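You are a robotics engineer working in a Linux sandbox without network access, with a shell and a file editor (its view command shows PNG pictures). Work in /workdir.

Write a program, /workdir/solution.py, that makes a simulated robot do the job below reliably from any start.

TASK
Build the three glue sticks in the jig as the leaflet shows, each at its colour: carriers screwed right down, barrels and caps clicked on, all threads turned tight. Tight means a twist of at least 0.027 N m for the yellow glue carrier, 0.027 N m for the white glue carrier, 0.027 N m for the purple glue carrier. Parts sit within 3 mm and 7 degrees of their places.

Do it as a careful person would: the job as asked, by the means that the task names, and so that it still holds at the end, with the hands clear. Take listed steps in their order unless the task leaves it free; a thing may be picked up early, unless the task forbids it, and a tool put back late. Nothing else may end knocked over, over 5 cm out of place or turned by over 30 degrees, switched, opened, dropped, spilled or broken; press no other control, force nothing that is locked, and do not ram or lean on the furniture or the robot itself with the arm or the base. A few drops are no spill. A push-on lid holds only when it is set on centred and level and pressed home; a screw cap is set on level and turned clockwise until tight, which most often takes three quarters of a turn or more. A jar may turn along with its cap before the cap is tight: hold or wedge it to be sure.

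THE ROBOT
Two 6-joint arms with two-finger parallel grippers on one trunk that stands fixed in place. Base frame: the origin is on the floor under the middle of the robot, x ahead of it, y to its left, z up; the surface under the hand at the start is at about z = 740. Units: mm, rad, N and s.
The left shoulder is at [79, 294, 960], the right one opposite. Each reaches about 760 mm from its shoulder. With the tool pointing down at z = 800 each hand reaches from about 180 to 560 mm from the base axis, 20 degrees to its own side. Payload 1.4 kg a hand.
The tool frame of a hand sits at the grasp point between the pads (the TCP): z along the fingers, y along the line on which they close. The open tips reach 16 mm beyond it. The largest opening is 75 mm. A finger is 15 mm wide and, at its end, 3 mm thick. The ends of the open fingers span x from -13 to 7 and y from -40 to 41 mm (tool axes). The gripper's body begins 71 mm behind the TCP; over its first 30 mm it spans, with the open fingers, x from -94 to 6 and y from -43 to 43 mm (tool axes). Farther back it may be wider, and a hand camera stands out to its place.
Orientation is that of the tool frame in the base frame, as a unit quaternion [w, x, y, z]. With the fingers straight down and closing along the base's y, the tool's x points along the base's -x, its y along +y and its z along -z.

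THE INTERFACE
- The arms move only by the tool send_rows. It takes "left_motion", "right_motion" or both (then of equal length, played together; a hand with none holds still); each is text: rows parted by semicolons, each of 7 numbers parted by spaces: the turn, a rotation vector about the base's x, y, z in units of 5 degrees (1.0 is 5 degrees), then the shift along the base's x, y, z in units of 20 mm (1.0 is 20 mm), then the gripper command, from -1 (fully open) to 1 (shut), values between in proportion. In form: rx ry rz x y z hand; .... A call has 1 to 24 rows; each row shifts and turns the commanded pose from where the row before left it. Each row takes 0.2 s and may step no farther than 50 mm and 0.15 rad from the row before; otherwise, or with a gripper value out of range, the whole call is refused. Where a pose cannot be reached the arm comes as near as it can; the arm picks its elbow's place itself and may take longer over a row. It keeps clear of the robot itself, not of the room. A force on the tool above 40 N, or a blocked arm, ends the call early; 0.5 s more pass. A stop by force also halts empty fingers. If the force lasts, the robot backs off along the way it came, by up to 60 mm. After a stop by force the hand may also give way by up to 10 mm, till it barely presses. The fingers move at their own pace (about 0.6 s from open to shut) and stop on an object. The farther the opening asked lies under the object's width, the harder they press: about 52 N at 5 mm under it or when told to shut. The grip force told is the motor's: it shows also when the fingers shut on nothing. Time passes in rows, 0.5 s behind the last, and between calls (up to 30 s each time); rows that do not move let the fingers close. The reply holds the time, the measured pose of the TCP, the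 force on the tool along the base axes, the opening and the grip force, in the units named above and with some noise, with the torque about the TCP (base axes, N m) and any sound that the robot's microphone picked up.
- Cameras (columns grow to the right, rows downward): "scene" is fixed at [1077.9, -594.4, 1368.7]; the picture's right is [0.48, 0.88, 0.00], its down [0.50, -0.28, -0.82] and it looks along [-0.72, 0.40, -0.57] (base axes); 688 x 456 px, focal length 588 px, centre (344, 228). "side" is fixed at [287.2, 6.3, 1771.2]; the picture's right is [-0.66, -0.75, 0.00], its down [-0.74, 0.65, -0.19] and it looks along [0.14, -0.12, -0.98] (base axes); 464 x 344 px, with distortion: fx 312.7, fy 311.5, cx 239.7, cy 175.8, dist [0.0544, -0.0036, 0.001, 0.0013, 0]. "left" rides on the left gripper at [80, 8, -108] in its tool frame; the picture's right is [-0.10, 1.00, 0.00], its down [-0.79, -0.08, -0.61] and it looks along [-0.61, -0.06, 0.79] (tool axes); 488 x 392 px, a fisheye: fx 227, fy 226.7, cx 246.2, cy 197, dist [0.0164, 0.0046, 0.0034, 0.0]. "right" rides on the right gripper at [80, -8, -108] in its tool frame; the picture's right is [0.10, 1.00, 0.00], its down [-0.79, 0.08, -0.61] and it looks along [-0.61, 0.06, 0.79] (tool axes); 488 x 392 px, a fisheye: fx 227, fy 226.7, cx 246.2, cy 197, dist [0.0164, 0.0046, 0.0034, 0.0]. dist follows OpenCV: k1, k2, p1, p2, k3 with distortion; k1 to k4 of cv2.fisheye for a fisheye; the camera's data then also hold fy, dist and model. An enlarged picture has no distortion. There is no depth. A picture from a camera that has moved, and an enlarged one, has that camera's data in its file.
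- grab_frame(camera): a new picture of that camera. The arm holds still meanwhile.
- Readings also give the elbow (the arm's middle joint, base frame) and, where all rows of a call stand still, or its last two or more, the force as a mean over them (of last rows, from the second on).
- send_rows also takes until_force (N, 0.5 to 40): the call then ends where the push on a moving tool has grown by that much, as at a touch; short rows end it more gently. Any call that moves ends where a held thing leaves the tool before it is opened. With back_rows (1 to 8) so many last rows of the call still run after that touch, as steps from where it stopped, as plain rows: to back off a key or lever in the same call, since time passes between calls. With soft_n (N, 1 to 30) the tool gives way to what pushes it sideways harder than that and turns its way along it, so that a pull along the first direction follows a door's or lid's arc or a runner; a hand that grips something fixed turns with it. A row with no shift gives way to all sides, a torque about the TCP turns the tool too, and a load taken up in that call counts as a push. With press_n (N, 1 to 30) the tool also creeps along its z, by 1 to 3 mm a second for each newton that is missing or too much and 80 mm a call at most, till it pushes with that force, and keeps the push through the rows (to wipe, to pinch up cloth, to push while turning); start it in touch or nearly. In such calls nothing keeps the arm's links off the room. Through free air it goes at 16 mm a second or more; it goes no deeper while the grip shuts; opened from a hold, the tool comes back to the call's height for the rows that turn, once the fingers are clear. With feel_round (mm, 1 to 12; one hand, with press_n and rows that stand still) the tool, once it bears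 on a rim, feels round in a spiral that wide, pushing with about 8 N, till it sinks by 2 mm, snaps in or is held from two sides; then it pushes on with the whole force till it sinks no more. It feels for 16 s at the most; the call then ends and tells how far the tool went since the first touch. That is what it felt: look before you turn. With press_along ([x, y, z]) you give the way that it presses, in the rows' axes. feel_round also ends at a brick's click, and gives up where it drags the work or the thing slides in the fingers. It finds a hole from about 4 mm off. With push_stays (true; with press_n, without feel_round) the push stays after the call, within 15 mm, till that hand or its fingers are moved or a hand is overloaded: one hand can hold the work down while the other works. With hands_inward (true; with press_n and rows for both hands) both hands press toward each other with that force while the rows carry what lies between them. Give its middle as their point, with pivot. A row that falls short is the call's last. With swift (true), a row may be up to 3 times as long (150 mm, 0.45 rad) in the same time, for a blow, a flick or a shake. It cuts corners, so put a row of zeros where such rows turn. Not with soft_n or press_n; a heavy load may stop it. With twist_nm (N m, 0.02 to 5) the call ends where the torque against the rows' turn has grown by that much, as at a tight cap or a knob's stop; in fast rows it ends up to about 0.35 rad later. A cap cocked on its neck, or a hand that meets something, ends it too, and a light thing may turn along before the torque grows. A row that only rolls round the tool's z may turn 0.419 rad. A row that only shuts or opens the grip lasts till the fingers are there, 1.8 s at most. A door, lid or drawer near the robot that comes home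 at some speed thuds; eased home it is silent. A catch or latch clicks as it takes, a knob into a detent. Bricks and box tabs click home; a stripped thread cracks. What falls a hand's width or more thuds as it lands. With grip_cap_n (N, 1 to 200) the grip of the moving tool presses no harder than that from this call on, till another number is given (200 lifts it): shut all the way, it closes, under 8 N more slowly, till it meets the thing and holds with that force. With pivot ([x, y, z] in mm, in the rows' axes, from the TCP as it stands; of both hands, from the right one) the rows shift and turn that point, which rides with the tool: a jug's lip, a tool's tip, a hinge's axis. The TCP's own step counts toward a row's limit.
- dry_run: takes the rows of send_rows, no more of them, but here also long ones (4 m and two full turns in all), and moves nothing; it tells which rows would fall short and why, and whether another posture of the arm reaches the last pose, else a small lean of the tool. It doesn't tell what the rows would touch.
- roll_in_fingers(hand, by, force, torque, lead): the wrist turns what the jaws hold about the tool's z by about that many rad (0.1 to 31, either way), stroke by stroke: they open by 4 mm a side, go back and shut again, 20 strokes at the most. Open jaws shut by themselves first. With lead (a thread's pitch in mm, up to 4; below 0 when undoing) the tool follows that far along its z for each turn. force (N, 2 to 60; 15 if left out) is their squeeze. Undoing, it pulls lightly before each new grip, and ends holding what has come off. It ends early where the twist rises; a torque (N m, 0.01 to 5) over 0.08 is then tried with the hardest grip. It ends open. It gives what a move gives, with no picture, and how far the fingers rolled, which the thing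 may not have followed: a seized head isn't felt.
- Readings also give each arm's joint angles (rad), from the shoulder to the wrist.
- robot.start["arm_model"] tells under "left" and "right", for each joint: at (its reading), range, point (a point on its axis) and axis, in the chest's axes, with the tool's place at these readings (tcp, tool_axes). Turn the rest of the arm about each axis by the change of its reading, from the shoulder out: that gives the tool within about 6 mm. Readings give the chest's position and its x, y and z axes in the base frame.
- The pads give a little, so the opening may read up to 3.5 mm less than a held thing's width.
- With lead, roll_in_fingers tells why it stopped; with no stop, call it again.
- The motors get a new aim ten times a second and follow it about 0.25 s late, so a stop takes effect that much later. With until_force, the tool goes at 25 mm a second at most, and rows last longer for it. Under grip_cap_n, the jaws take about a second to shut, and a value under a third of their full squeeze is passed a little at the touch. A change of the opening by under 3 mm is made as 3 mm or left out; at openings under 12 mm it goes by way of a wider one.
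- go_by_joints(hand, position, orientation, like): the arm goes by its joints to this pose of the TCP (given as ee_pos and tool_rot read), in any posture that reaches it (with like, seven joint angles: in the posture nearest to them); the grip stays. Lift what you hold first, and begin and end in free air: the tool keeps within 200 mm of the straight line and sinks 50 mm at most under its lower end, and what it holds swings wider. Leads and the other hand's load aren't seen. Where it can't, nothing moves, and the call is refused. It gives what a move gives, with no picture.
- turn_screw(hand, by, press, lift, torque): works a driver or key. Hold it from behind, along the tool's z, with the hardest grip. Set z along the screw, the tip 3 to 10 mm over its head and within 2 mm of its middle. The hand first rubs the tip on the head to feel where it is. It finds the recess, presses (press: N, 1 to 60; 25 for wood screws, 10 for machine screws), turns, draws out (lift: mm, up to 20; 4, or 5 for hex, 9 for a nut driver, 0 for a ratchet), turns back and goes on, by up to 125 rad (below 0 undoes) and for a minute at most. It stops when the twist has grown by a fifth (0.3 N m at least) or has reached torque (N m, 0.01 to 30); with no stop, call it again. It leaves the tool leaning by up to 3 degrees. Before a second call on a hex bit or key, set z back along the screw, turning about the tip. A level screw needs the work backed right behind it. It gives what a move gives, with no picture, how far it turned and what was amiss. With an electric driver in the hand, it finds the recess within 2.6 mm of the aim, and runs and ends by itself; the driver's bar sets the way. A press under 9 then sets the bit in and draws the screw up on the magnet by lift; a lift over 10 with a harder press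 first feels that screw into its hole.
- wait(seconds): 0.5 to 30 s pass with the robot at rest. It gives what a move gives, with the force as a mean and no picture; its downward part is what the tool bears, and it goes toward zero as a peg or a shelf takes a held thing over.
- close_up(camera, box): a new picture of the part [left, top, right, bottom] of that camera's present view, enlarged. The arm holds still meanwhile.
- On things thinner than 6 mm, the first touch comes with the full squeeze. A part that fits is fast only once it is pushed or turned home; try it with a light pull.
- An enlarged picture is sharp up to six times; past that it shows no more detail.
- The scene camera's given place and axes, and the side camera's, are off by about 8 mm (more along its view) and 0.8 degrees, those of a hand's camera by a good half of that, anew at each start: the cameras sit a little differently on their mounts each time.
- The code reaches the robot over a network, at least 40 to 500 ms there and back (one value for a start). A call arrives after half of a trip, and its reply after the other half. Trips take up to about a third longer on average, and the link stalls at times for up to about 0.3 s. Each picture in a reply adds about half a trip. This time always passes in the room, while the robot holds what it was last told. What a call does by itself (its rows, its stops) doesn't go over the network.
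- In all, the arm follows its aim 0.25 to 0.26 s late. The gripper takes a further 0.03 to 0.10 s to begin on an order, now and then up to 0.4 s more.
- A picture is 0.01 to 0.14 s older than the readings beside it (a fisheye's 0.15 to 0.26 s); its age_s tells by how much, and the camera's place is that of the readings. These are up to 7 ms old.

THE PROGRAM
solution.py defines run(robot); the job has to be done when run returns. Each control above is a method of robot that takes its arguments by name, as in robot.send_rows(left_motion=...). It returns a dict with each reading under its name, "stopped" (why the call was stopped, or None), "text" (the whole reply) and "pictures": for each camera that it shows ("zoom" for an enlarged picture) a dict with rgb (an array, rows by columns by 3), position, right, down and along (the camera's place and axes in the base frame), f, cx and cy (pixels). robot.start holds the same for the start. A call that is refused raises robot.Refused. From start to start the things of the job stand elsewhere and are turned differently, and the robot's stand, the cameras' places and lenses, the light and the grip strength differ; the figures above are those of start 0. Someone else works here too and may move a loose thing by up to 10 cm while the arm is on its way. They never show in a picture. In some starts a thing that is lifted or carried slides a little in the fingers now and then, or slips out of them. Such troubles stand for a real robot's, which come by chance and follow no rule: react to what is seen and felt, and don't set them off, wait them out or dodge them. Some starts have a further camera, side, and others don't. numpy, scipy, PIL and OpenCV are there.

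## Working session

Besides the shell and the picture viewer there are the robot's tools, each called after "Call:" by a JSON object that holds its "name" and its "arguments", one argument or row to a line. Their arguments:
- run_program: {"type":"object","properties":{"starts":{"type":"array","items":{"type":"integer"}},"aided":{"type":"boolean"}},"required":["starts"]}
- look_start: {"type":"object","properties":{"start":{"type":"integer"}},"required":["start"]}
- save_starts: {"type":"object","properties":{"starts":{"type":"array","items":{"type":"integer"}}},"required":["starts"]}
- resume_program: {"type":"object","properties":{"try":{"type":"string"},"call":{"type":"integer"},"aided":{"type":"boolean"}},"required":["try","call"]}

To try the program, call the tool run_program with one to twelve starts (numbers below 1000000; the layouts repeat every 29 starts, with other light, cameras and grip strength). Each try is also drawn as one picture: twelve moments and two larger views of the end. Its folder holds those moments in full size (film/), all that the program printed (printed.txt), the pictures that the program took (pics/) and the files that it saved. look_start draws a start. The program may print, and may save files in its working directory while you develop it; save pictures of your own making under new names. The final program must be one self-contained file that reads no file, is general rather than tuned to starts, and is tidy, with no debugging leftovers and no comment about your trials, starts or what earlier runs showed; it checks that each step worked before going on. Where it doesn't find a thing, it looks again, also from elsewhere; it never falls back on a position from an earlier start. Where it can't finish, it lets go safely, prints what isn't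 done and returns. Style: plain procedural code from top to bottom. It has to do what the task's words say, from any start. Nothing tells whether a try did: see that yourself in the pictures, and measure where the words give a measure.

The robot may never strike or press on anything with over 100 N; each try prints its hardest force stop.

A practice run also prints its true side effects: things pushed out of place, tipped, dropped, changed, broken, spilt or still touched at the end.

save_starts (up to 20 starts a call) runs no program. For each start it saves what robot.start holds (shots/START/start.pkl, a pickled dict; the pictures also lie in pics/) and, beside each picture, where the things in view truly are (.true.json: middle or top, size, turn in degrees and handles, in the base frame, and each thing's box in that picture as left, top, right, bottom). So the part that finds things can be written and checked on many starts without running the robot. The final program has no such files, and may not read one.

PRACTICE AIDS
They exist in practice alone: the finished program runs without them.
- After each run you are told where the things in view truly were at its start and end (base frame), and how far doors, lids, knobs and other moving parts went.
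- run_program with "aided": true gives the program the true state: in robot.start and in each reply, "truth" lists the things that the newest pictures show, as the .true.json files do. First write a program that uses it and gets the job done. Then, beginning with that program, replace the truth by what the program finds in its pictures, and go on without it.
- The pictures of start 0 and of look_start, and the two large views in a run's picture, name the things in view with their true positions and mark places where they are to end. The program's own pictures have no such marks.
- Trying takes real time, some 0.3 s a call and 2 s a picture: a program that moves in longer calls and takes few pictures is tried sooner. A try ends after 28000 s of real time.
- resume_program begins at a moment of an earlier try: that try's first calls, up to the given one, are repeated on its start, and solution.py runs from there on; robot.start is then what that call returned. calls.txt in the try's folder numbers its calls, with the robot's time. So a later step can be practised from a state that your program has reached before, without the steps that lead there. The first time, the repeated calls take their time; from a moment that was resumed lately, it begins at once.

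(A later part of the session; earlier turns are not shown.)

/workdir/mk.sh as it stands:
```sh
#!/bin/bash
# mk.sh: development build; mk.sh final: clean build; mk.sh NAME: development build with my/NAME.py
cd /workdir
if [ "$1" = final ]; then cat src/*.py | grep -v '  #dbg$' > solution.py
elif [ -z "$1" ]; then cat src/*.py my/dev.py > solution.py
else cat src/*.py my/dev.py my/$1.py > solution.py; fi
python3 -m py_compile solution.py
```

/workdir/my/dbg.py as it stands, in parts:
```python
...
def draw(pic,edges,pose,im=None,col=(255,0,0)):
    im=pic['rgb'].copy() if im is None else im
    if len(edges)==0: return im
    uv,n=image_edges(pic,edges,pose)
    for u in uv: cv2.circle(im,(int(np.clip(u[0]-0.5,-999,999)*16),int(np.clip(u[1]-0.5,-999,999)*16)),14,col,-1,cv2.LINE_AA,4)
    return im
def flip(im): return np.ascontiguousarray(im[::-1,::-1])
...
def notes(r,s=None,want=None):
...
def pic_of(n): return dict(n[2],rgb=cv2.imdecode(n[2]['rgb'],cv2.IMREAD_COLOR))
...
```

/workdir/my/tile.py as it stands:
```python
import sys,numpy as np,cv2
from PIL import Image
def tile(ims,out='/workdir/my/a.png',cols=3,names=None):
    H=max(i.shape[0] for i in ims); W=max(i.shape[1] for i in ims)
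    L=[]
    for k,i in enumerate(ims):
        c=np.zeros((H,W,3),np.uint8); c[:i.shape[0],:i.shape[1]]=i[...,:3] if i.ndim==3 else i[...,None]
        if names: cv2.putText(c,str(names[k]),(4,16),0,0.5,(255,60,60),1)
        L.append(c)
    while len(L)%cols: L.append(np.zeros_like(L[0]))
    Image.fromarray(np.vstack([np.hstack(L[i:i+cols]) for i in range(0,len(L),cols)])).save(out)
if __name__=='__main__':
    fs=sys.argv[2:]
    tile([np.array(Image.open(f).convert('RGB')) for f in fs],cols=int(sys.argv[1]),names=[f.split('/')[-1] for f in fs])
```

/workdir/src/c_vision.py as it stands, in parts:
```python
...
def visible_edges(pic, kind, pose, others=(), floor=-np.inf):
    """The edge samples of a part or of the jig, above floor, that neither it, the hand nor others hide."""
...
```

```bash
cd /workdir && cat my/dev.py; echo ------; cat my/r4.py; echo ------; cat my/r5.py; echo -----; cat my/r1.py; ls runs/052_start228 runs/053_start223 runs/051_start228; cat runs/052_start228/printed.txt | tail -30; cat runs/053_start223/printed.txt | tail
```

```text
import pickle, time, traceback, sys
NCALL=[0]
np.set_printoptions(precision=2,suppress=True,linewidth=200)
def extra(r): return ' | '.join(l for l in r['text'].split('\n') if not l.startswith(('left_','right_','time_s','chest','right joints','left joints','stops so far')))
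class Rec:
    def __init__(s,robot): s.r=robot; s.start=robot.start; s.Refused=robot.Refused; s.say=False; s.last=robot.start; s.reply=robot.start; s.log=open('calls_full.txt','w',buffering=1)
    def __getattr__(s,n):
        def f(**k):
            r=getattr(s.r,n)(**k); NCALL[0]+=1; s.reply=r
            if 'time_s' in r and 'right_ee_pos' in r:
                s.last=r
                h=k.get('hand') or ('left' if 'left_motion' in k else 'right')
                t=' '.join(map(str,('  [%d %.0fs]'%(BASE[0]+NCALL[0],r['time_s']),n,h[0],{a:b for a,b in k.items() if 'motion' not in a},r[h+'_ee_pos'],'F',r[h+'_ft_force'],'T',r[h+'_torque'],'op',r[h+'_opening'],r[h+'_finger_force'],r['stopped'] or '',extra(r)[:400])))
                s.log.write(t+'\n')
                if s.say or r['stopped'] or extra(r): print(t)
            elif 'heard' in r.get('text',''): print('PICTURE HEARD',r['text'])
            return r
        return f
def truth(r): return {t['name']:t for t in r.get('truth',[])}
NAMES={'knob':'twist knob','carrier':'glue carrier','core':'glue core','barrel':'stick barrel','cap':'sample cap'}
real_run=run
def run(robot):
    sys.stdout=open('out.txt','w',buffering=1)
    robot=Rec(robot); t0=time.time()
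    try: (globals().get('body') or real_run)(robot)
    except Exception: traceback.print_exc(file=sys.stdout)
    print('END real %.0f cpu %.0f sim %.0f calls %d'%(time.time()-t0,time.process_time(),robot.last['time_s'],NCALL[0]))
def strip(o):
    if isinstance(o,dict): return {k:strip(v) for k,v in o.items() if k not in('tones','edges','fingers','robot')}
    if isinstance(o,SimpleNamespace): return SimpleNamespace(**strip(vars(o)))
    if isinstance(o,(list,tuple)): return type(o)(strip(v) for v in o)
    return o
NN=[0,None]
def note(*a):
    a=list(strip(a)); same=a[2]['rgb'] is NN[1]; NN[1]=a[2]['rgb']
    a[2]['rgb']=None if same else cv2.imencode('.png',a[2]['rgb'],[cv2.IMWRITE_PNG_COMPRESSION,1])[1]
    a[2]['call']=BASE[0]+NCALL[0]
    with open('notes.pkl','ab') as f: pickle.dump(a,f)
    print('#%d'%NN[0],end=' '); NN[0]+=1
BASE=[0]
def checkpoint(name,state):
    print('CHECKPOINT',name,'call',BASE[0]+NCALL[0]); pickle.dump((BASE[0]+NCALL[0],strip(state)),open('ck_%s.pkl'%name,'wb'))
def restore(robot,run,name):
    BASE[0],state=pickle.load(open('/workdir/runs/%s/ck_%s.pkl'%(run,name),'rb'))
    def fix(o):
        if isinstance(o,SimpleNamespace):
            if hasattr(o,'side'): o.robot=robot
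            for v in list(vars(o).values()): fix(v)
        elif isinstance(o,dict): [fix(v) for v in o.values()]
        elif isinstance(o,(list,tuple)): [fix(v) for v in o]
    fix(state); return state
def show(p): return '%s ax %s yaw %.1f'%(p[1],np.degrees(np.arcsin(p[0][:2,2])),np.degrees(yaw_of(p[0])))
PROBE=False
------
real_carry=carry
DROPS={}
def carry(job,goal,axes,height):
    key=job.kind,job.colour
    if key in DROPS and job.into_jig and goal is job.goal:
        extra=DROPS.pop(key); arm=job.arm
        real_carry(job,goal,axes,height+extra)
        set_grip(arm,2*radius_of(job.kind)+4); send(arm,[STILL]*3); set_grip(arm,0)
        print('!! DROPPED',key,'at',tool_pose(arm)[1],'extra',extra)
        if extra: move(arm, tool_for(job, shifted(goal, height * UP), axes), step_mm=15)
        return holding(job)
    return real_carry(job,goal,axes,height)
def body(robot):
    rng=np.random.default_rng(int(abs(sum(robot.start['right_ee_pos']))*10))
    for kind in rng.choice(KINDS,3,replace=False): DROPS[str(kind),COLOURS[rng.integers(3)]]=float(rng.choice([0,10]))
    print('DROPS',DROPS)
    real_run(robot)
------
def body(robot):
    run_name='051_start228' if robot.start['right_ee_pos'][0]>480 else '051_start223'
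    cell=restore(robot,run_name,'knob_yellow')
    for arm in (cell.right,cell.left): take_readings(arm,robot.start); arm.aim=arm.read; arm.width=arm.opening
    arm=cell.right
    pic=close_picture(arm,socket_of(cell,'yellow',25)[1],60)
    note('x','knob',pic,socket_of(cell,'yellow'),0)
    print([t for t in robot.reply.get('truth',[]) if 'yellow twist' in t['name']])
    move(arm,viewpoint(arm,socket_of(cell,'yellow')[1],-25*DEG,30*DEG,120))
    pic=close_picture(arm,socket_of(cell,'yellow',25)[1],60)
    note('x','knob',pic,socket_of(cell,'yellow'),0)
-----
def body(robot):
    cell=restore(robot,'042_start10','knob_purple')
    for c in ('yellow','purple'):
        print(install(cell,'knob',c)); cell.built[c].append('knob')
runs/051_start228:
calls.txt
calls_full.txt
ck_barrel_purple.pkl
ck_barrel_white.pkl
ck_cap_purple.pkl
ck_cap_white.pkl
ck_carrier_purple.pkl
ck_carrier_white.pkl
ck_core_purple.pkl
ck_core_white.pkl
ck_knob_purple.pkl
ck_knob_white.pkl
ck_knob_yellow.pkl
film.png
out.txt
printed.txt
solution.py

runs/052_start228:
calls.txt
calls_full.txt
film
film.png
notes.pkl
out.txt
pics
printed.txt
solution.py

runs/053_start223:
calls.txt
calls_full.txt
film
film.png
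notes.pkl
out.txt
pics
printed.txt
solution.py
```

```bash
cd /workdir && ./mk.sh r4 && df -h . | tail -1
```

```text
/dev/vda        252G  4.5G   77G   6% /
```

Call:
{"name": "run_program", "arguments": {
  "starts": [223,228,231,232]
}}

```text
start 223: the program ran to its end; ended at 1712 s after 1062 calls; force stops 0; side effects: none; picture: runs/054_start223/film.png
truly, at the start (base frame, mm): yellow twist knob middle [412.0, 205.0, 774.0], turned -97.0 degrees; yellow glue core middle [482.0, 120.0, 778.0], turned -97.0 degrees; white twist knob middle [402.0, 131.0, 774.0], turned -97.0 degrees; white glue core middle [501.0, 269.0, 778.0], turned -97.0 degrees; purple twist knob middle [422.0, 279.0, 774.0], turned -97.0 degrees; purple glue core middle [491.0, 195.0, 778.0], turned -97.0 degrees; yellow glue carrier middle [323.0, 141.0, 750.0], turned -97.0 degrees; yellow stick barrel middle [468.0, -376.0, 786.0], turned -90.0 degrees; yellow sample cap middle [353.0, -451.0, 758.0], turned -90.0 degrees; white glue carrier middle [333.0, 215.0, 750.0], turned -97.0 degrees; white stick barrel middle [468.0, -301.0, 786.0], turned -90.0 degrees; white sample cap middle [353.0, -301.0, 758.0], turned -90.0 degrees; purple glue carrier middle [342.0, 290.0, 750.0], turned -97.0 degrees; purple stick barrel middle [468.0, -451.0, 786.0], turned -90.0 degrees; purple sample cap middle [353.0, -376.0, 758.0], turned -90.0 degrees; kitting tray middle [408.0, -376.0, 745.0], turned -90.0 degrees
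truly, at the end (base frame, mm): yellow twist knob middle [470.0, -20.0, 783.0], turned -90.0 degrees; yellow glue core middle [469.0, -21.0, 818.0], turned -122.0 degrees; white twist knob middle [470.0, -100.0, 783.0], turned -150.0 degrees; white glue core middle [469.0, -101.0, 818.0], turned -155.0 degrees; purple twist knob middle [469.0, -180.0, 783.0], turned -150.0 degrees; purple glue core middle [470.0, -180.0, 818.0], turned -151.0 degrees; yellow glue carrier middle [470.0, -20.0, 778.0], turned 57.0 degrees; yellow stick barrel middle [470.0, -20.0, 808.0], turned -44.0 degrees; yellow sample cap middle [470.0, -20.0, 851.0], turned -26.0 degrees; white glue carrier middle [470.0, -100.0, 778.0], turned 46.0 degrees; white stick barrel middle [469.0, -100.0, 808.0], turned -63.0 degrees; white sample cap middle [469.0, -100.0, 851.0], turned -62.0 degrees; purple glue carrier middle [469.0, -180.0, 778.0], turned 8.0 degrees; purple stick barrel middle [469.0, -180.0, 808.0], turned -47.0 degrees; purple sample cap middle [469.0, -180.0, 851.0], turned -59.0 degrees; kitting tray middle [408.0, -376.0, 745.0], turned -90.0 degrees

start 228: the program ran to its end; ended at 1744 s after 1093 calls; force stops 0; side effects: none; picture: runs/054_start228/film.png
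truly, at the start (base frame, mm): yellow twist knob middle [476.0, 83.0, 774.0], turned -64.0 degrees; yellow glue core middle [581.0, 51.0, 778.0], turned -64.0 degrees; white twist knob middle [509.0, 16.0, 774.0], turned -64.0 degrees; white glue core middle [515.0, 186.0, 778.0], turned -64.0 degrees; purple twist knob middle [443.0, 150.0, 774.0], turned -64.0 degrees; purple glue core middle [548.0, 118.0, 778.0], turned -64.0 degrees; yellow glue carrier middle [437.0, -19.0, 750.0], turned -64.0 degrees; yellow stick barrel middle [583.0, -522.0, 786.0], turned -93.0 degrees; yellow sample cap middle [465.0, -591.0, 758.0], turned -93.0 degrees; white glue carrier middle [404.0, 48.0, 750.0], turned -64.0 degrees; white stick barrel middle [587.0, -447.0, 786.0], turned -93.0 degrees; white sample cap middle [473.0, -441.0, 758.0], turned -93.0 degrees; purple glue carrier middle [371.0, 115.0, 750.0], turned -64.0 degrees; purple stick barrel middle [580.0, -597.0, 786.0], turned -93.0 degrees; purple sample cap middle [469.0, -516.0, 758.0], turned -93.0 degrees; kitting tray middle [476.0, 83.0, 745.0], turned -64.0 degrees
truly, at the end (base frame, mm): yellow twist knob middle [519.0, -120.0, 782.0], turned -30.0 degrees; yellow glue core middle [519.0, -120.0, 818.0], turned -69.0 degrees; white twist knob middle [520.0, -200.0, 782.0], turned -90.0 degrees; white glue core middle [519.0, -201.0, 818.0], turned -103.0 degrees; purple twist knob middle [520.0, -281.0, 783.0], turned -90.0 degrees; purple glue core middle [520.0, -281.0, 818.0], turned -117.0 degrees; yellow glue carrier middle [519.0, -120.0, 778.0], turned 100.0 degrees; yellow stick barrel middle [519.0, -120.0, 808.0], turned -50.0 degrees; yellow sample cap middle [519.0, -120.0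, 851.0], turned -37.0 degrees; white glue carrier middle [520.0, -200.0, 778.0], turned 92.0 degrees; white stick barrel middle [519.0, -200.0, 808.0], turned -66.0 degrees; white sample cap middle [519.0, -200.0, 851.0], turned -63.0 degrees; purple glue carrier middle [520.0, -281.0, 778.0], turned 66.0 degrees; purple stick barrel middle [520.0, -281.0, 808.0], turned -62.0 degrees; purple sample cap middle [520.0, -281.0, 851.0], turned -64.0 degrees; kitting tray middle [524.0, -519.0, 745.0], turned -93.0 degrees

start 231: the program ran to its end; ended at 2026 s after 1039 calls; force stops 0; side effects: none; picture: runs/054_start231/film.png
truly, at the start (base frame, mm): yellow twist knob middle [506.0, 68.0, 774.0], turned -101.0 degrees; yellow glue core middle [571.0, -20.0, 778.0], turned -101.0 degrees; white twist knob middle [493.0, -5.0, 774.0], turned -101.0 degrees; white glue core middle [599.0, 127.0, 778.0], turned -101.0 degrees; purple twist knob middle [520.0, 142.0, 774.0], turned -101.0 degrees; purple glue core middle [585.0, 54.0, 778.0], turned -101.0 degrees; yellow glue carrier middle [414.0, 9.0, 750.0], turned -101.0 degrees; yellow stick barrel middle [573.0, -528.0, 786.0], turned -115.0 degrees; yellow sample cap middle [437.0, -548.0, 758.0], turned -115.0 degrees; white glue carrier middle [428.0, 83.0, 750.0], turned -101.0 degrees; white stick barrel middle [605.0, -460.0, 786.0], turned -115.0 degrees; white sample cap middle [501.0, -412.0, 758.0], turned -115.0 degrees; purple glue carrier middle [441.0, 157.0, 750.0], turned -101.0 degrees; purple stick barrel middle [541.0, -596.0, 786.0], turned -115.0 degrees; purple sample cap middle [469.0, -480.0, 758.0], turned -115.0 degrees; kitting tray middle [506.0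, 68.0, 745.0], turned -101.0 degrees
truly, at the end (base frame, mm): yellow twist knob middle [520.0, -120.0, 783.0], turned -151.0 degrees; yellow glue core middle [520.0, -121.0, 818.0], turned -106.0 degrees; white twist knob middle [520.0, -200.0, 783.0], turned -150.0 degrees; white glue core middle [519.0, -201.0, 818.0], turned -151.0 degrees; purple twist knob middle [520.0, -280.0, 782.0], turned -149.0 degrees; purple glue core middle [520.0, -280.0, 818.0], turned -158.0 degrees; yellow glue carrier middle [520.0, -120.0, 778.0], turned 68.0 degrees; yellow stick barrel middle [520.0, -120.0, 808.0], turned -68.0 degrees; yellow sample cap middle [520.0, -120.0, 851.0], turned -58.0 degrees; white glue carrier middle [520.0, -200.0, 778.0], turned 44.0 degrees; white stick barrel middle [520.0, -200.0, 808.0], turned -79.0 degrees; white sample cap middle [520.0, -200.0, 851.0], turned -87.0 degrees; purple glue carrier middle [520.0, -280.0, 778.0], turned 31.0 degrees; purple stick barrel middle [520.0, -280.0, 808.0], turned -79.0 degrees; purple sample cap middle [516.0, -280.0, 859.0], turned -77.0 degrees; kitting tray middle [519.0, -503.0, 745.0], turned -115.0 degrees

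start 232: the program ran to its end; ended at 1855 s after 998 calls; force stops 0; side effects: none; picture: runs/054_start232/film.png
truly, at the start (base frame, mm): yellow twist knob middle [476.0, 78.0, 774.0], turned -111.0 degrees; yellow glue core middle [523.0, -21.0, 778.0], turned -111.0 degrees; white twist knob middle [449.0, 8.0, 774.0], turned -111.0 degrees; white glue core middle [578.0, 118.0, 778.0], turned -111.0 degrees; purple twist knob middle [503.0, 147.0, 774.0], turned -111.0 degrees; purple glue core middle [550.0, 49.0, 778.0], turned -111.0 degrees; yellow glue carrier middle [374.0, 37.0, 750.0], turned -111.0 degrees; yellow stick barrel middle [500.0, -552.0, 786.0], turned -103.0 degrees; yellow sample cap middle [371.0, -599.0, 758.0], turned -103.0 degrees; white glue carrier middle [401.0, 107.0, 750.0], turned -111.0 degrees; white stick barrel middle [516.0, -479.0, 786.0], turned -103.0 degrees; white sample cap middle [404.0, -453.0, 758.0], turned -103.0 degrees; purple glue carrier middle [429.0, 177.0, 750.0], turned -111.0 degrees; purple stick barrel middle [483.0, -625.0, 786.0], turned -103.0 degrees; purple sample cap middle [388.0, -526.0, 758.0], turned -103.0 degrees; kitting tray middle [441.0, -538.0, 745.0], turned -103.0 degrees
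truly, at the end (base frame, mm): yellow twist knob middle [470.0, -120.0, 783.0], turned -150.0 degrees; yellow glue core middle [469.0, -120.0, 818.0], turned -119.0 degrees; white twist knob middle [470.0, -200.0, 783.0], turned -152.0 degrees; white glue core middle [470.0, -201.0, 818.0], turned -167.0 degrees; purple twist knob middle [449.0, -283.0, 762.0], turned 2.0 degrees; purple glue core middle [551.0, 48.0, 778.0], turned -111.0 degrees; yellow glue carrier middle [470.0, -120.0, 778.0], turned 45.0 degrees; yellow stick barrel middle [470.0, -120.0, 808.0], turned -48.0 degrees; yellow sample cap middle [470.0, -120.0, 851.0], turned -33.0 degrees; white glue carrier middle [470.0, -200.0, 778.0], turned 30.0 degrees; white stick barrel middle [470.0, -200.0, 808.0], turned -65.0 degrees; white sample cap middle [470.0, -200.0, 851.0], turned -65.0 degrees; purple glue carrier middle [429.0, 176.0, 750.0], turned -111.0 degrees; purple stick barrel middle [483.0, -625.0, 786.0], turned -103.0 degrees; purple sample cap middle [388.0, -526.0, 758.0], turned -103.0 degrees; kitting tray middle [441.0, -538.0, 745.0], turned -103.0 degrees
```

```bash
cd /workdir; for s in 223 228 231 232; do echo == $s; grep -a -E '!!|DROPS|perched|Not done|END|Traceback' runs/054_start$s/out.txt | cut -c1-200; done
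```

```text
== 223
DROPS {('core', 'purple'): 10.0, ('barrel', 'purple'): 0.0, ('knob', 'yellow'): 0.0}
!! DROPPED ('knob', 'yellow') at [464.34 -25.36 797.89] extra 0.0
!! DROPPED ('core', 'purple') at [ 461.78 -185.25  879.97] extra 10.0
!! DROPPED ('barrel', 'purple') at [ 464.31 -183.02  906.54] extra 0.0
!! grip again barrel purple [ 467.02 -186.28  772.9 ] ax [0. 0.] yaw 0.0
END real 1811 cpu 83 sim 1712 calls 1062
== 228
DROPS {('core', 'yellow'): 10.0, ('knob', 'yellow'): 0.0, ('carrier', 'white'): 0.0}
!! DROPPED ('knob', 'yellow') at [ 530.42 -130.07  795.18] extra 0.0
#48   perched knob [-1.27  1.11 -1.87] ax [-7.6  -6.83] yaw 1.3 0.35
!! lost knob yellow [ 521.63 -130.31  835.69] 41.3
!! not gripped
!! gone ('knob', 'yellow')
!! DROPPED ('carrier', 'white') at [ 533.66 -211.67  846.8 ] extra 0.0
!! grip again carrier white [ 535.87 -211.16  797.63] ax [-0.12 -0.02] yaw -0.5
!! DROPPED ('core', 'yellow') at [ 530.69 -132.95  880.5 ] extra 10.0
END real 1945 cpu 192 sim 1744 calls 1093
== 231
DROPS {('barrel', 'white'): 10.0, ('knob', 'white'): 10.0, ('cap', 'purple'): 10.0}
!! DROPPED ('knob', 'white') at [ 503.37 -205.38  807.52] extra 10.0
!! DROPPED ('barrel', 'white') at [ 502.34 -206.36  918.22] extra 10.0
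!! grip again barrel white [ 506.9  -206.53  776.71] ax [-0.03 -0.07] yaw -0.5
!! DROPPED ('cap', 'purple') at [ 501.6  -285.27  898.87] extra 10.0
!! grip again cap purple [ 505.85 -287.92  839.95] ax [-0.01 -0.03] yaw -0.5
Not done on the purple stick: cap.
END real 2179 cpu 191 sim 2026 calls 1039
== 232
DROPS {('knob', 'purple'): 10.0, ('barrel', 'white'): 0.0, ('core', 'white'): 0.0}
!! DROPPED ('knob', 'purple') at [ 459.83 -277.04  807.66] extra 10.0
#70   perched knob [ -3.89  -2.07 -16.33] ax [-22.8   -0.34] yaw 15.6 0.53
!! lost knob purple [ 453.44 -276.62  838.06] 41.5
!! not gripped
!! not gripped
!! not gripped
!! not gripped
!! not gripped
!! not gripped
!! not gripped
!! not gripped
!! DROPPED ('core', 'white') at [ 460.52 -197.4   871.13] extra 0.0
!! DROPPED ('barrel', 'white') at [ 460.07 -198.16  906.12] extra 0.0
!! grip again barrel white [ 464.65 -197.71  774.24] ax [-0.06 -0.01] yaw 0.5
!! not gripped
!! not gripped
!! not gripped
!! not gripped
!! not gripped
!! not gripped
!! not gripped
!! not gripped
Not done on the purple stick: knob, carrier, core, barrel, cap.
END real 2174 cpu 532 sim 1854 calls 998
```

```bash
cd /workdir && grep -a -n 'DROPPED' runs/054_start231/out.txt; awk '/DROPPED \(.cap/{p=1} p' runs/054_start231/out.txt | cut -c1-220 | head -70
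```

```text
28:!! DROPPED ('knob', 'white') at [ 503.37 -205.38  807.52] extra 10.0
323:!! DROPPED ('barrel', 'white') at [ 502.34 -206.36  918.22] extra 10.0
378:!! DROPPED ('cap', 'purple') at [ 501.6  -285.27  898.87] extra 10.0
!! DROPPED ('cap', 'purple') at [ 501.6  -285.27  898.87] extra 10.0
#396 #397   free cap [-0.22  0.55 88.14] lean [-0.02 -0.  ] m 0.97 0.50
#398 #399   free cap [ 0.44  0.79 85.77] lean [-0.03 -0.  ] m 0.99 0.55
INSTALLED cap purple False 85.77191908897123
!! grip again cap purple [ 505.85 -287.92  839.95] ax [-0.01 -0.03] yaw -0.5
#400 gauge cap [ 504.64 -286.96  841.6 ] ax [-0.1   0.21] yaw -0.5 0.33
CHECKPOINT cap_white call 828
== plan cap white right [ 15.   -15.68  11.66  15.  ] [ 506.55 -207.92  837.51] t 1668.0
#401 seen right [('cap', 'white', 57, [485.0, -418.0, 745.0])]
#402 gauge cap [ 484.4  -418.47  744.16] ax [0.06 0.32] yaw 0.0 0.94
#403 gauge cap [ 483.9  -419.38  744.35] ax [0.1  0.33] yaw 0.0 0.92
gripped cap white held [ 3.89 -0.   26.47] ax [-14.93   0.  ] yaw 15.8 y -1.0101001841640596 opening 32.0
#404 lifted [ 3.81 -0.04 26.36] ax [-14.86   0.25] yaw 13.8 0.93
#405 lifted [ 3.79 -0.02 26.5 ] ax [-14.99   0.24] yaw 13.9 0.90
#406 #407   sight [ -2.1   -1.79 111.08] lean [0.52 0.15] yaw 28.0 m 0.96 0.86 held [ 3.79  0.04 26.48] F [-2.   0.5  0.9]
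#408 #409   sight [  1.45  -1.13 107.43] lean [0.38 0.12] yaw 28.0 m 0.94 0.88 held [ 3.84 -0.01 26.42] F [0.  0.2 0.7]
#410 #411   sight [  0.57  -1.09 102.46] lean [0.44 0.13] yaw 28.0 m 0.96 0.87 held [ 3.8   0.03 26.42] F [ 1.3 -0.7  1.1]
#412 #413   sight [  0.26  -0.85 100.42] lean [0.47 0.17] yaw 28.0 m 0.98 0.84 held [ 3.73  0.02 26.57] F [ 1.4 -0.4  0.7]
#414 #415   sight [ -0.72   0.57 103.86] lean [0.5  0.18] yaw 28.1 m 0.96 0.87 held [ 4.03 -0.02 26.17] F [ 0.9 -0.5 -1.4]
#416 #417   sight [  0.46   0.88 103.22] lean [0.46 0.16] yaw 28.1 m 0.97 0.87 held [ 4.08 -0.04 26.12] F [-0.4 -0.2  1.9]
#418 #419   sight [  0.14   0.85 104.28] lean [0.48 0.21] yaw 28.1 m 0.96 0.84 held [ 4.06 -0.02 26.16] F [-0.9  0.1 -1.5]
#420 #421   sight [ -0.27   0.83 102.46] lean [0.55 0.1 ] yaw 28.0 m 0.95 0.84 held [ 3.72  0.07 26.55] F [3.1 1.7 0.4]
#422 #423   sight [  0.31   0.66 101.36] lean [0.36 0.04] yaw 28.0 m 0.96 0.89 held [ 3.67  0.06 26.58] F [0. 1. 1.]
#424 #425   sight [ 0.28 -0.6  93.34] lean [0.26 0.03] yaw 28.0 m 0.96 0.84 held [ 3.87  0.01 26.33] F [0.  0.4 0.5]
#426 #427   sight [ 0.91 -0.43 85.35] lean [ 0.08 -0.04] yaw 28.0 m 0.97 0.89 held [ 3.48  0.05 26.72] F [0.3 0.6 0.4]
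#428 #429   sight [ 0.22 -0.26 84.37] lean [ 0.22 -0.07] yaw 28.0 m 0.99 0.82 held [ 3.89 -0.01 26.28] F [-2.  -0.8  2.2]
#430 #431   sight [ 0.41 -0.23 84.15] lean [ 0.09 -0.04] yaw 28.0 m 0.96 0.85 held [ 3.87 -0.01 26.28] F [1.7 0.1 7.1]
  [868 1724s] send_rows r {} [517.9, -197.0, 865.1] F [1.0, -0.2, 10.3] T [-0.09, 0.08, 0.06] op 32.0 30.4  heard: snap
pressed 9 10.3  snap
#432 #433   free cap [-0.22 -0.06 83.45] lean [0.1  0.17] m 0.98 0.80
INSTALLED cap white True 83.44755622478863
CHECKPOINT cap_yellow call 875
== plan cap yellow right [ 15.   -35.32  21.36  15.  ] [ 506.65 -125.38  837.54] t 1733.9
#434 seen right [('cap', 'yellow', 56, [420.0, -555.0, 745.0])]
#435 gauge cap [ 419.62 -554.77  745.11] ax [0.24 0.56] yaw 0.0 0.96
#436 gauge cap [ 419.1  -554.87  745.29] ax [0.27 0.52] yaw 0.0 0.95
gripped cap yellow held [ 3.09 -0.   25.96] ax [-15.12   0.  ] yaw 35.2 y -0.33574755018813107 opening 32.0
#437 lifted [ 2.9  -0.   25.41] ax [-14.72   0.29] yaw 32.9 0.94
#438 lifted [ 3.08 -0.04 25.29] ax [-14.85   0.31] yaw 32.8 0.96
#439 #440   sight [ -3.71  -0.76 108.82] lean [0.48 0.18] yaw -2.9 m 0.91 0.91 held [ 3.14  0.04 25.16] F [4.4 1.1 0.4]
#441 #442   sight [  0.84   0.94 109.97] lean [-0.01 -0.02] yaw -2.9 m 0.95 0.94 held [ 3.08  0.05 25.23] F [-4.6 -1.4 -1. ]
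#443 #444   sight [ -0.84  -0.58 101.66] lean [0.33 0.2 ] yaw -2.8 m 0.96 0.96 held [ 3.15  0.   25.14] F [2.3 1.2 0.4]
#445 #446   sight [ -0.26  -0.49 101.5 ] lean [0.39 0.14] yaw -2.8 m 0.92 0.92 held [ 3.23 -0.01 25.04] F [-3.4 -0.9 -0.4]
#447 #448   sight [  1.54   0.23 105.81] lean [ 0.06 -0.05] yaw -2.8 m 0.93 0.95 held [ 3.06  0.09 25.24] F [-3.6 -1.1 -0.6]
#449 #450   sight [ -1.93  -1.07 100.7 ] lean [0.44 0.13] yaw -2.8 m 0.96 0.85 held [ 3.05  0.04 25.26] F [5.  1.5 0.2]
#451 #452   sight [  1.48   0.18 108.34] lean [-0.03 -0.04] yaw -2.8 m 0.89 0.93 held [ 3.12  0.07 25.16] F [-5.4 -1.8 -0.2]
#453 #454   sight [ -1.24  -0.89 100.52] lean [0.41 0.15] yaw -2.8 m 0.95 0.88 held [ 3.11  0.04 25.2 ] F [3.4 1.7 0.5]
#455 #456   sight [  2.17   0.45 108.05] lean [-0.05 -0.07] yaw -2.8 m 0.95 0.93 held [ 3.05  0.08 25.22] F [1.6 0.6 1.6]
#457 #458   sight [ -0.88  -0.76 100.16] lean [0.47 0.18] yaw -2.8 m 0.93 0.88 held [ 3.14  0.04 25.18] F [4.6 0.7 0.1]
#459 #460   sight [ 0.48 -0.1  94.93] lean [0.18 0.03] yaw -2.7 m 0.99 0.89 held [ 3.05  0.03 25.26] F [0.9 0.6 1.4]
#461 #462   sight [-0.84 -0.61 90.32] lean [0.37 0.15] yaw -2.8 m 0.98 0.95 held [ 3.16  0.03 25.14] F [4.1 1.9 0.1]
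#463 #464   sight [ 0.25 -0.16 89.12] lean [0.22 0.1 ] yaw -2.7 m 0.97 0.88 held [ 3.22  0.   25.06] F [-2.1 -1.6 -1.3]
#465 #466   sight [-0.42  0.36 84.71] lean [0.18 0.1 ] yaw -2.7 m 0.99 0.90 held [ 3.29 -0.02 24.89] F [2.1 0.6 1.3]
#467 #468   sight [-0.58 -0.01 84.56] lean [0.29 0.21] yaw -3.0 m 0.99 0.88 held [ 3.14  0.01 25.04] F [-2.6 -1.1  0.9]
#469 #470   sight [ 0.13  0.07 84.28] lean [0.21 0.3 ] yaw -3.0 m 0.99 0.86 held [ 3.17 -0.   25.02] F [ 1.3 -0.4  4.8]
#471 #472   sight [ 0.29  0.13 84.2 ] lean [0.1  0.27] yaw -3.0 m 0.99 0.87 held [ 3.14  0.   25.  ] F [4.  0.8 9.1]
#473 #474   sight [ 0.6   0.18 84.17] lean [0.24 0.4 ] yaw -3.0 m 1.00 0.88 held [ 3.11  0.01 25.07] F [-2.  -1.1 10.6]
#475 #476   sight [ 0.79  0.07 83.98] lean [0.5  0.48] yaw -3.0 m 0.99 0.87 held [ 3.2  -0.   24.96] F [ 2.   0.7 16.1]
#477 #478   sight [ 1.11  0.21 84.  ] lean [0.38 0.59] yaw -3.1 m 0.98 0.85 held [ 3.19  0.02 25.04] F [ 3.2  0.8 18.2]
#479 #480   sight [ 1.36  0.19 83.96] lean [0.58 0.69] yaw -3.1 m 0.98 0.85 held [ 3.28 -0.03 24.94] F [ 0.5  0.9 19.9]
  [931 1816s] send_rows r {} [512.8, -116.5, 859.5] F [2.4, 0.5, 22.0] T [0.01, 0.08, 0.01] op 32.0 32.3  heard: snap
pressed 24 22.0  snap
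#481 #482   free cap [-0.26 -0.13 83.29] lean [0.08 0.03] m 0.99 0.84
INSTALLED cap yellow True 83.28946805030716
CHECKPOINT cap_purple call 938
#483 #484 #485 #486 #487 #488 #489 #490 #491 seen right []
#492 #493 #494 #495 #496 #497 #498 #499 #500 seen right []
#501 #502 #503 #504 #505 #506 #507 #508 #509 seen right []
#510 #511 #512 #513 #514 #515 #516 #517 #518 seen right []
#519 #520 #521 #522 #523 #524 #525 #526 #527 seen right []
```

```bash
cd /workdir && awk '/DROPPED \(.knob/{p=1} p' runs/054_start232/out.txt | cut -c1-260 | head -50; cat my/dbg.py
```

```text
!! DROPPED ('knob', 'purple') at [ 459.83 -277.04  807.66] extra 10.0
#66 #67   free knob [-2.26 -0.14  8.05] lean [-0.03  0.11] m 0.88 0.38
#68 #69   free knob [-1.4  -0.25  7.12] lean [-0.06 -0.07] m 0.89 0.31
INSTALLED knob purple True None
#70   perched knob [ -3.89  -2.07 -16.33] ax [-22.8   -0.34] yaw 15.6 0.53
!! lost knob purple [ 453.44 -276.62  838.06] 41.5
#71 #72 #73 #74 #75 #76 #77 #78 #79 seen right [('cap', 'white', 52, [402.0, -451.0, 743.0]), ('knob', 'purple', 73, [474.0, -277.0, 764.0, -173])]
== plan knob purple right [ 45.     6.78 144.15 -45.  ] [438.23  16.15 746.08] t 242.4
#80 seen right [('knob', 'purple', 70, [475.0, -278.0, 766.0, -174])]
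#81 gauge knob [ 472.85 -278.68  767.52] ax [-75.67  -5.91] yaw -142.6 0.88
#82 gauge knob [ 472.29 -277.6   767.8 ] ax [-75.95  -5.95] yaw -142.4 0.79
gripped knob purple held [-14.2    0.    20.44] ax [57.8  0. ] yaw -148.7 y 0.2988846858771126 opening 40.9
!! not gripped
#83 #84 #85 #86 #87 #88 #89 #90 #91 seen right [('cap', 'white', 56, [402.0, -452.0, 743.0]), ('knob', 'purple', 72, [473.0, -278.0, 765.0, -173])]
== plan knob purple right [ 45.     6.67 144.15 -45.  ] [438.37  16.05 746.  ] t 289.9
#92 seen right [('knob', 'purple', 64, [475.0, -278.0, 766.0, -174])]
#93 gauge knob [ 472.54 -277.39  767.43] ax [-75.83  -6.22] yaw -142.3 0.89
#94 gauge knob [ 472.01 -278.07  767.59] ax [-75.41  -5.81] yaw -142.6 0.78
gripped knob purple held [-13.17  -0.    20.15] ax [58.1 -0. ] yaw -148.7 y -0.4264167774587122 opening 41.0
!! not gripped
#95 #96 #97 #98 #99 #100 #101 #102 #103 seen right [('barrel', 'white', 35, [513.0, -475.0, 743.0]), ('cap', 'white', 56, [402.0, -452.0, 743.0]), ('knob', 'purple', 74, [473.0, -277.0, 765.0, -173])]
== plan knob purple right [ 45.     6.85 144.15 -45.  ] [438.15  16.21 746.12] t 337.3
#104 seen right [('knob', 'purple', 70, [475.0, -278.0, 766.0, -174])]
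#105 gauge knob [ 472.63 -278.06  767.04] ax [-75.72  -6.09] yaw -142.4 0.88
#106 gauge knob [ 471.74 -276.77  767.54] ax [-76.    -6.12] yaw -142.2 0.78
gripped knob purple held [-13.42   0.    19.93] ax [57.81 -0.  ] yaw -148.7 y 0.6352161300574153 opening 41.0
!! not gripped
#107 #108 #109 #110 #111 #112 #113 #114 #115 seen right [('cap', 'white', 62, [401.0, -452.0, 743.0]), ('knob', 'purple', 51, [475.0, -278.0, 763.0, -173])]
== plan knob purple right [ 45.     6.75 -64.91 -45.  ] [ 368.97 -165.56  745.14] t 384.2
#116 seen right [('knob', 'purple', 61, [474.0, -278.0, 766.0, -174])]
#117 gauge knob [ 472.74 -278.23  767.28] ax [-75.75  -6.1 ] yaw -142.5 0.88
#118 gauge knob [ 471.88 -277.9   767.86] ax [-75.99  -5.94] yaw -142.4 0.82
gripped knob purple held [-12.51   0.    20.55] ax [57.64  0.  ] yaw -148.4 y 0.4981540813141123 opening 41.0
!! not gripped
#119 #120 #121 #122 #123 #124 #125 #126 #127 seen right [('cap', 'white', 55, [402.0, -452.0, 743.0]), ('knob', 'purple', 70, [473.0, -277.0, 765.0, -173])]
== plan knob purple right [ 45.     6.72 144.15 -45.  ] [438.17  16.19 746.11] t 431.3
#128 seen right [('knob', 'purple', 69, [474.0, -278.0, 766.0, -174])]
#129 gauge knob [ 472.66 -278.28  767.37] ax [-75.66  -6.12] yaw -142.4 0.88
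#130 gauge knob [ 471.58 -277.75  767.16] ax [-75.93  -5.97] yaw -142.5 0.77
gripped knob purple held [-13.86   0.    20.39] ax [57.94  0.  ] yaw -148.3 y 0.36201647906136714 opening 41.0
!! not gripped
#131 #132 #133 #134 #135 #136 #137 #138 #139 seen right [('cap', 'white', 60, [402.0, -452.0, 743.0]), ('knob', 'purple', 74, [473.0, -278.0, 765.0, -173])]
== plan knob purple right [ 45.     6.77 144.15 -45.  ] [438.29  16.11 746.04] t 475.8
#140 seen right [('knob', 'purple', 68, [475.0, -278.0, 766.0, -174])]
#141 gauge knob [ 472.66 -278.38  767.24] ax [-75.7   -6.02] yaw -142.5 0.89
#142 gauge knob [ 472.1  -277.37  767.95] ax [-75.92  -6.04] yaw -142.4 0.79
gripped knob purple held [-13.49  -0.    20.05] ax [57.83  0.  ] yaw -148.6 y -0.45315026963356786 opening 40.9
!! not gripped
#143 #144 #145 #146 #147 #148 #149 #150 #151 seen right [('cap', 'white', 56, [402.0, -452.0, 743.0]), ('knob', 'purple', 73, [473.0, -278.0, 764.0, -173])]
== plan knob purple right [ 45.     6.71 144.15 -45.  ] [438.42  16.02 745.97] t 521.0
import sys,pickle,glob,time
sys.path.insert(0,'/workdir/my')
from tile import tile
import numpy as np, cv2
np.set_printoptions(precision=2,suppress=True,linewidth=200)
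def src(*names):
    fs=sorted(glob.glob('/workdir/src/*.py')); return ''.join(open(f).read() for f in fs if not names or f.split('/')[-1][0] in names)
def load(n,s=None):
    f=sorted(glob.glob(f'/workdir/runs/{n:03d}_start{"*" if s is None else s}/log.pkl'))[0]
    return pickle.load(open(f,'rb'))
def pics(L,kind='zoom'):
    out=[]; last=None
    for i,(n,k,r) in enumerate(L):
        if 'left_ee_pos' in r: last=r
        for c,p in r.get('pictures',{}).items():
            if kind is None or c==kind: out.append(dict(p,i=i,cam=k.get('camera',c),last=last,truth=r.get('truth')))
    return out
exec(src())
def draw(pic,edges,pose,im=None,col=(255,0,0)):
    im=pic['rgb'].copy() if im is None else im
    if len(edges)==0: return im
    uv,n=image_edges(pic,edges,pose)
    for u in uv: cv2.circle(im,(int(np.clip(u[0]-0.5,-999,999)*16),int(np.clip(u[1]-0.5,-999,999)*16)),14,col,-1,cv2.LINE_AA,4)
    return im
def flip(im): return np.ascontiguousarray(im[::-1,::-1])
def folder(r,s=None): return sorted(glob.glob('/workdir/runs/%03d_start%s'%(int(r),'*' if s is None else s)))[0]
def notes(r,s=None,want=None):
    out=[]; last=None
    with open(folder(r,s)+'/notes.pkl','rb') as f:
        while True:
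            try: n=pickle.load(f)
            except Exception: break
            if n[2]['rgb'] is None: n[2]['rgb']=last
            last=n[2]['rgb']; out.append(n)
    return out
def pic_of(n): return dict(n[2],rgb=cv2.imdecode(n[2]['rgb'],cv2.IMREAD_COLOR))
def note(*a): pass
def show(p): return '%s ax %s yaw %.1f'%(p[1],np.degrees(np.arcsin(p[0][:2,2])),np.degrees(yaw_of(p[0])))
```

```bash
cd /workdir && cat > my/t20.py <<'E'
from dbg import *
N=notes(54,231)
ims=[]
for i in (397,399,400):
    n=N[i]; p=pic_of(n); im=draw(p,visible_edges(p,n[1],n[3]),n[3]); ims.append(flip(im))
N=notes(54,232)
for i in (67,70,81,82):
    n=N[i]; p=pic_of(n); im=draw(p,visible_edges(p,n[1],n[3]),n[3]); ims.append(flip(im))
N=notes(54,228)
for i in (47,48):
    n=N[i]; p=pic_of(n); im=draw(p,visible_edges(p,n[1],n[3]),n[3]); ims.append(flip(im))
ims=[cv2.resize(i,(420,420)) for i in ims]
cv2.imwrite('/workdir/my/a.png',np.vstack([np.hstack(ims[i:i+3]) for i in (0,3,6)])[...,::-1])
E
cd my && python3 t20.py; awk '/DROPPED \(.knob/{p=1} p' ../runs/054_start228/out.txt | cut -c1-260 | head -30
```

```text
!! DROPPED ('knob', 'yellow') at [ 530.42 -130.07  795.18] extra 0.0
#44 #45   free knob [-0.06 -0.18 -5.3 ] lean [0.01 0.06] m 0.94 0.32
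#46 #47   free knob [ 0.9  -0.18 -4.48] lean [-0.02  0.01] m 0.93 0.25
INSTALLED knob yellow True None
#48   perched knob [-1.27  1.11 -1.87] ax [-7.6  -6.83] yaw 1.3 0.35
!! lost knob yellow [ 521.63 -130.31  835.69] 41.3
#49 #50 #51 #52 #53 #54 #55 #56 #57 seen right [('carrier', 'white', 44, [422.0, 40.0, 742.0]), ('carrier', 'yellow', 48, [455.0, -28.0, 743.0]), ('core', 'yellow', 77, [599.0, 42.0, 743.0]), ('knob', 'yellow', 56, [472.0, -106.0, 759.0, -74])]
== plan knob yellow right [ 45.   105.58 -86.7  -45.  ] [526.7   -1.63 747.19] t 143.9
#58 seen right [('knob', 'yellow', 68, [472.0, -106.0, 756.0, -75])]
#59 gauge knob [ 471.9  -105.67  755.23] ax [ 14.35 -70.06] yaw -43.2 0.88
#60 gauge knob [ 471.77 -105.07  755.33] ax [ 14.6  -70.04] yaw -42.9 0.77
gripped knob yellow held [-8.82  0.   23.96] ax [57.25 -0.  ] yaw -148.3 y 0.8427684569663825 opening 0.0
!! not gripped
#61 #62 #63 #64 #65 #66 #67 #68 #69 seen right [('carrier', 'white', 47, [421.0, 41.0, 743.0]), ('carrier', 'yellow', 47, [454.0, -27.0, 742.0]), ('core', 'yellow', 79, [598.0, 43.0, 743.0]), ('knob', 'yellow', 67, [476.0, -83.0, 758.0, -76])]
== plan knob yellow right [ 15.   -75.99 -70.63  15.  ] [ 426.35 -140.52  757.  ] t 194.0
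#70 seen right [('knob', 'yellow', 49, [476.0, -84.0, 755.0, -77])]
#71 gauge knob [477.37 -85.77 754.85] ax [ 12.76 -71.68] yaw -47.4 0.76
#72 gauge knob [477.6  -85.81 754.63] ax [ 12.75 -71.49] yaw -47.4 0.82
gripped knob yellow held [14.06  0.    7.26] ax [-61.67  -0.  ] yaw 29.7 y 0.015179511413862201 opening 30.0
#73 lifted [13.33  0.33  8.83] ax [-61.7   -1.84] yaw 30.6 0.80
#74 lifted [13.4   0.36  8.66] ax [-61.75  -2.09] yaw 30.6 0.78
set down [ 427.46 -141.98  753.77] goal [ 426.35 -140.52  757.  ] lean 104.2 steps 7 force 0.4 [-3.5 -0.6  1.6]
== plan knob yellow right [ 45.   109.36 -86.7  -45.  ] [526.68  -1.19 746.99] t 262.0
#75 seen right [('knob', 'yellow', 72, [424.0, -141.0, 756.0, -72])]
#76 gauge knob [ 424.51 -139.97  755.07] ax [ 17.93 -67.29] yaw -42.6 0.87
#77 gauge knob [ 425.21 -140.36  754.97] ax [ 17.77 -67.42] yaw -42.7 0.79
gripped knob yellow held [-13.97   0.    19.38] ax [58.42  0.  ] yaw -150.8 y 1.389278456769432 opening 30.0
#78 lifted [-14.97  -0.06  19.71] ax [58.34  0.24] yaw -150.4 0.76
  [188 290s] send_rows r {} [486.1, -48.9, 879.2] F [1.1, 0.6, 0.8] T [-0.02, -0.03, -0.02] op 30.0 21.9  right hand out of reach, approached as far as the arm can: row 1 (row 1: joint 4 at its end (1 is at the shoulder); short by 5.0 mm and 0.052 rad)
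#79 lifted [-14.67  -0.07  19.35] ax [58.19  0.19] yaw -150.9 0.78
```

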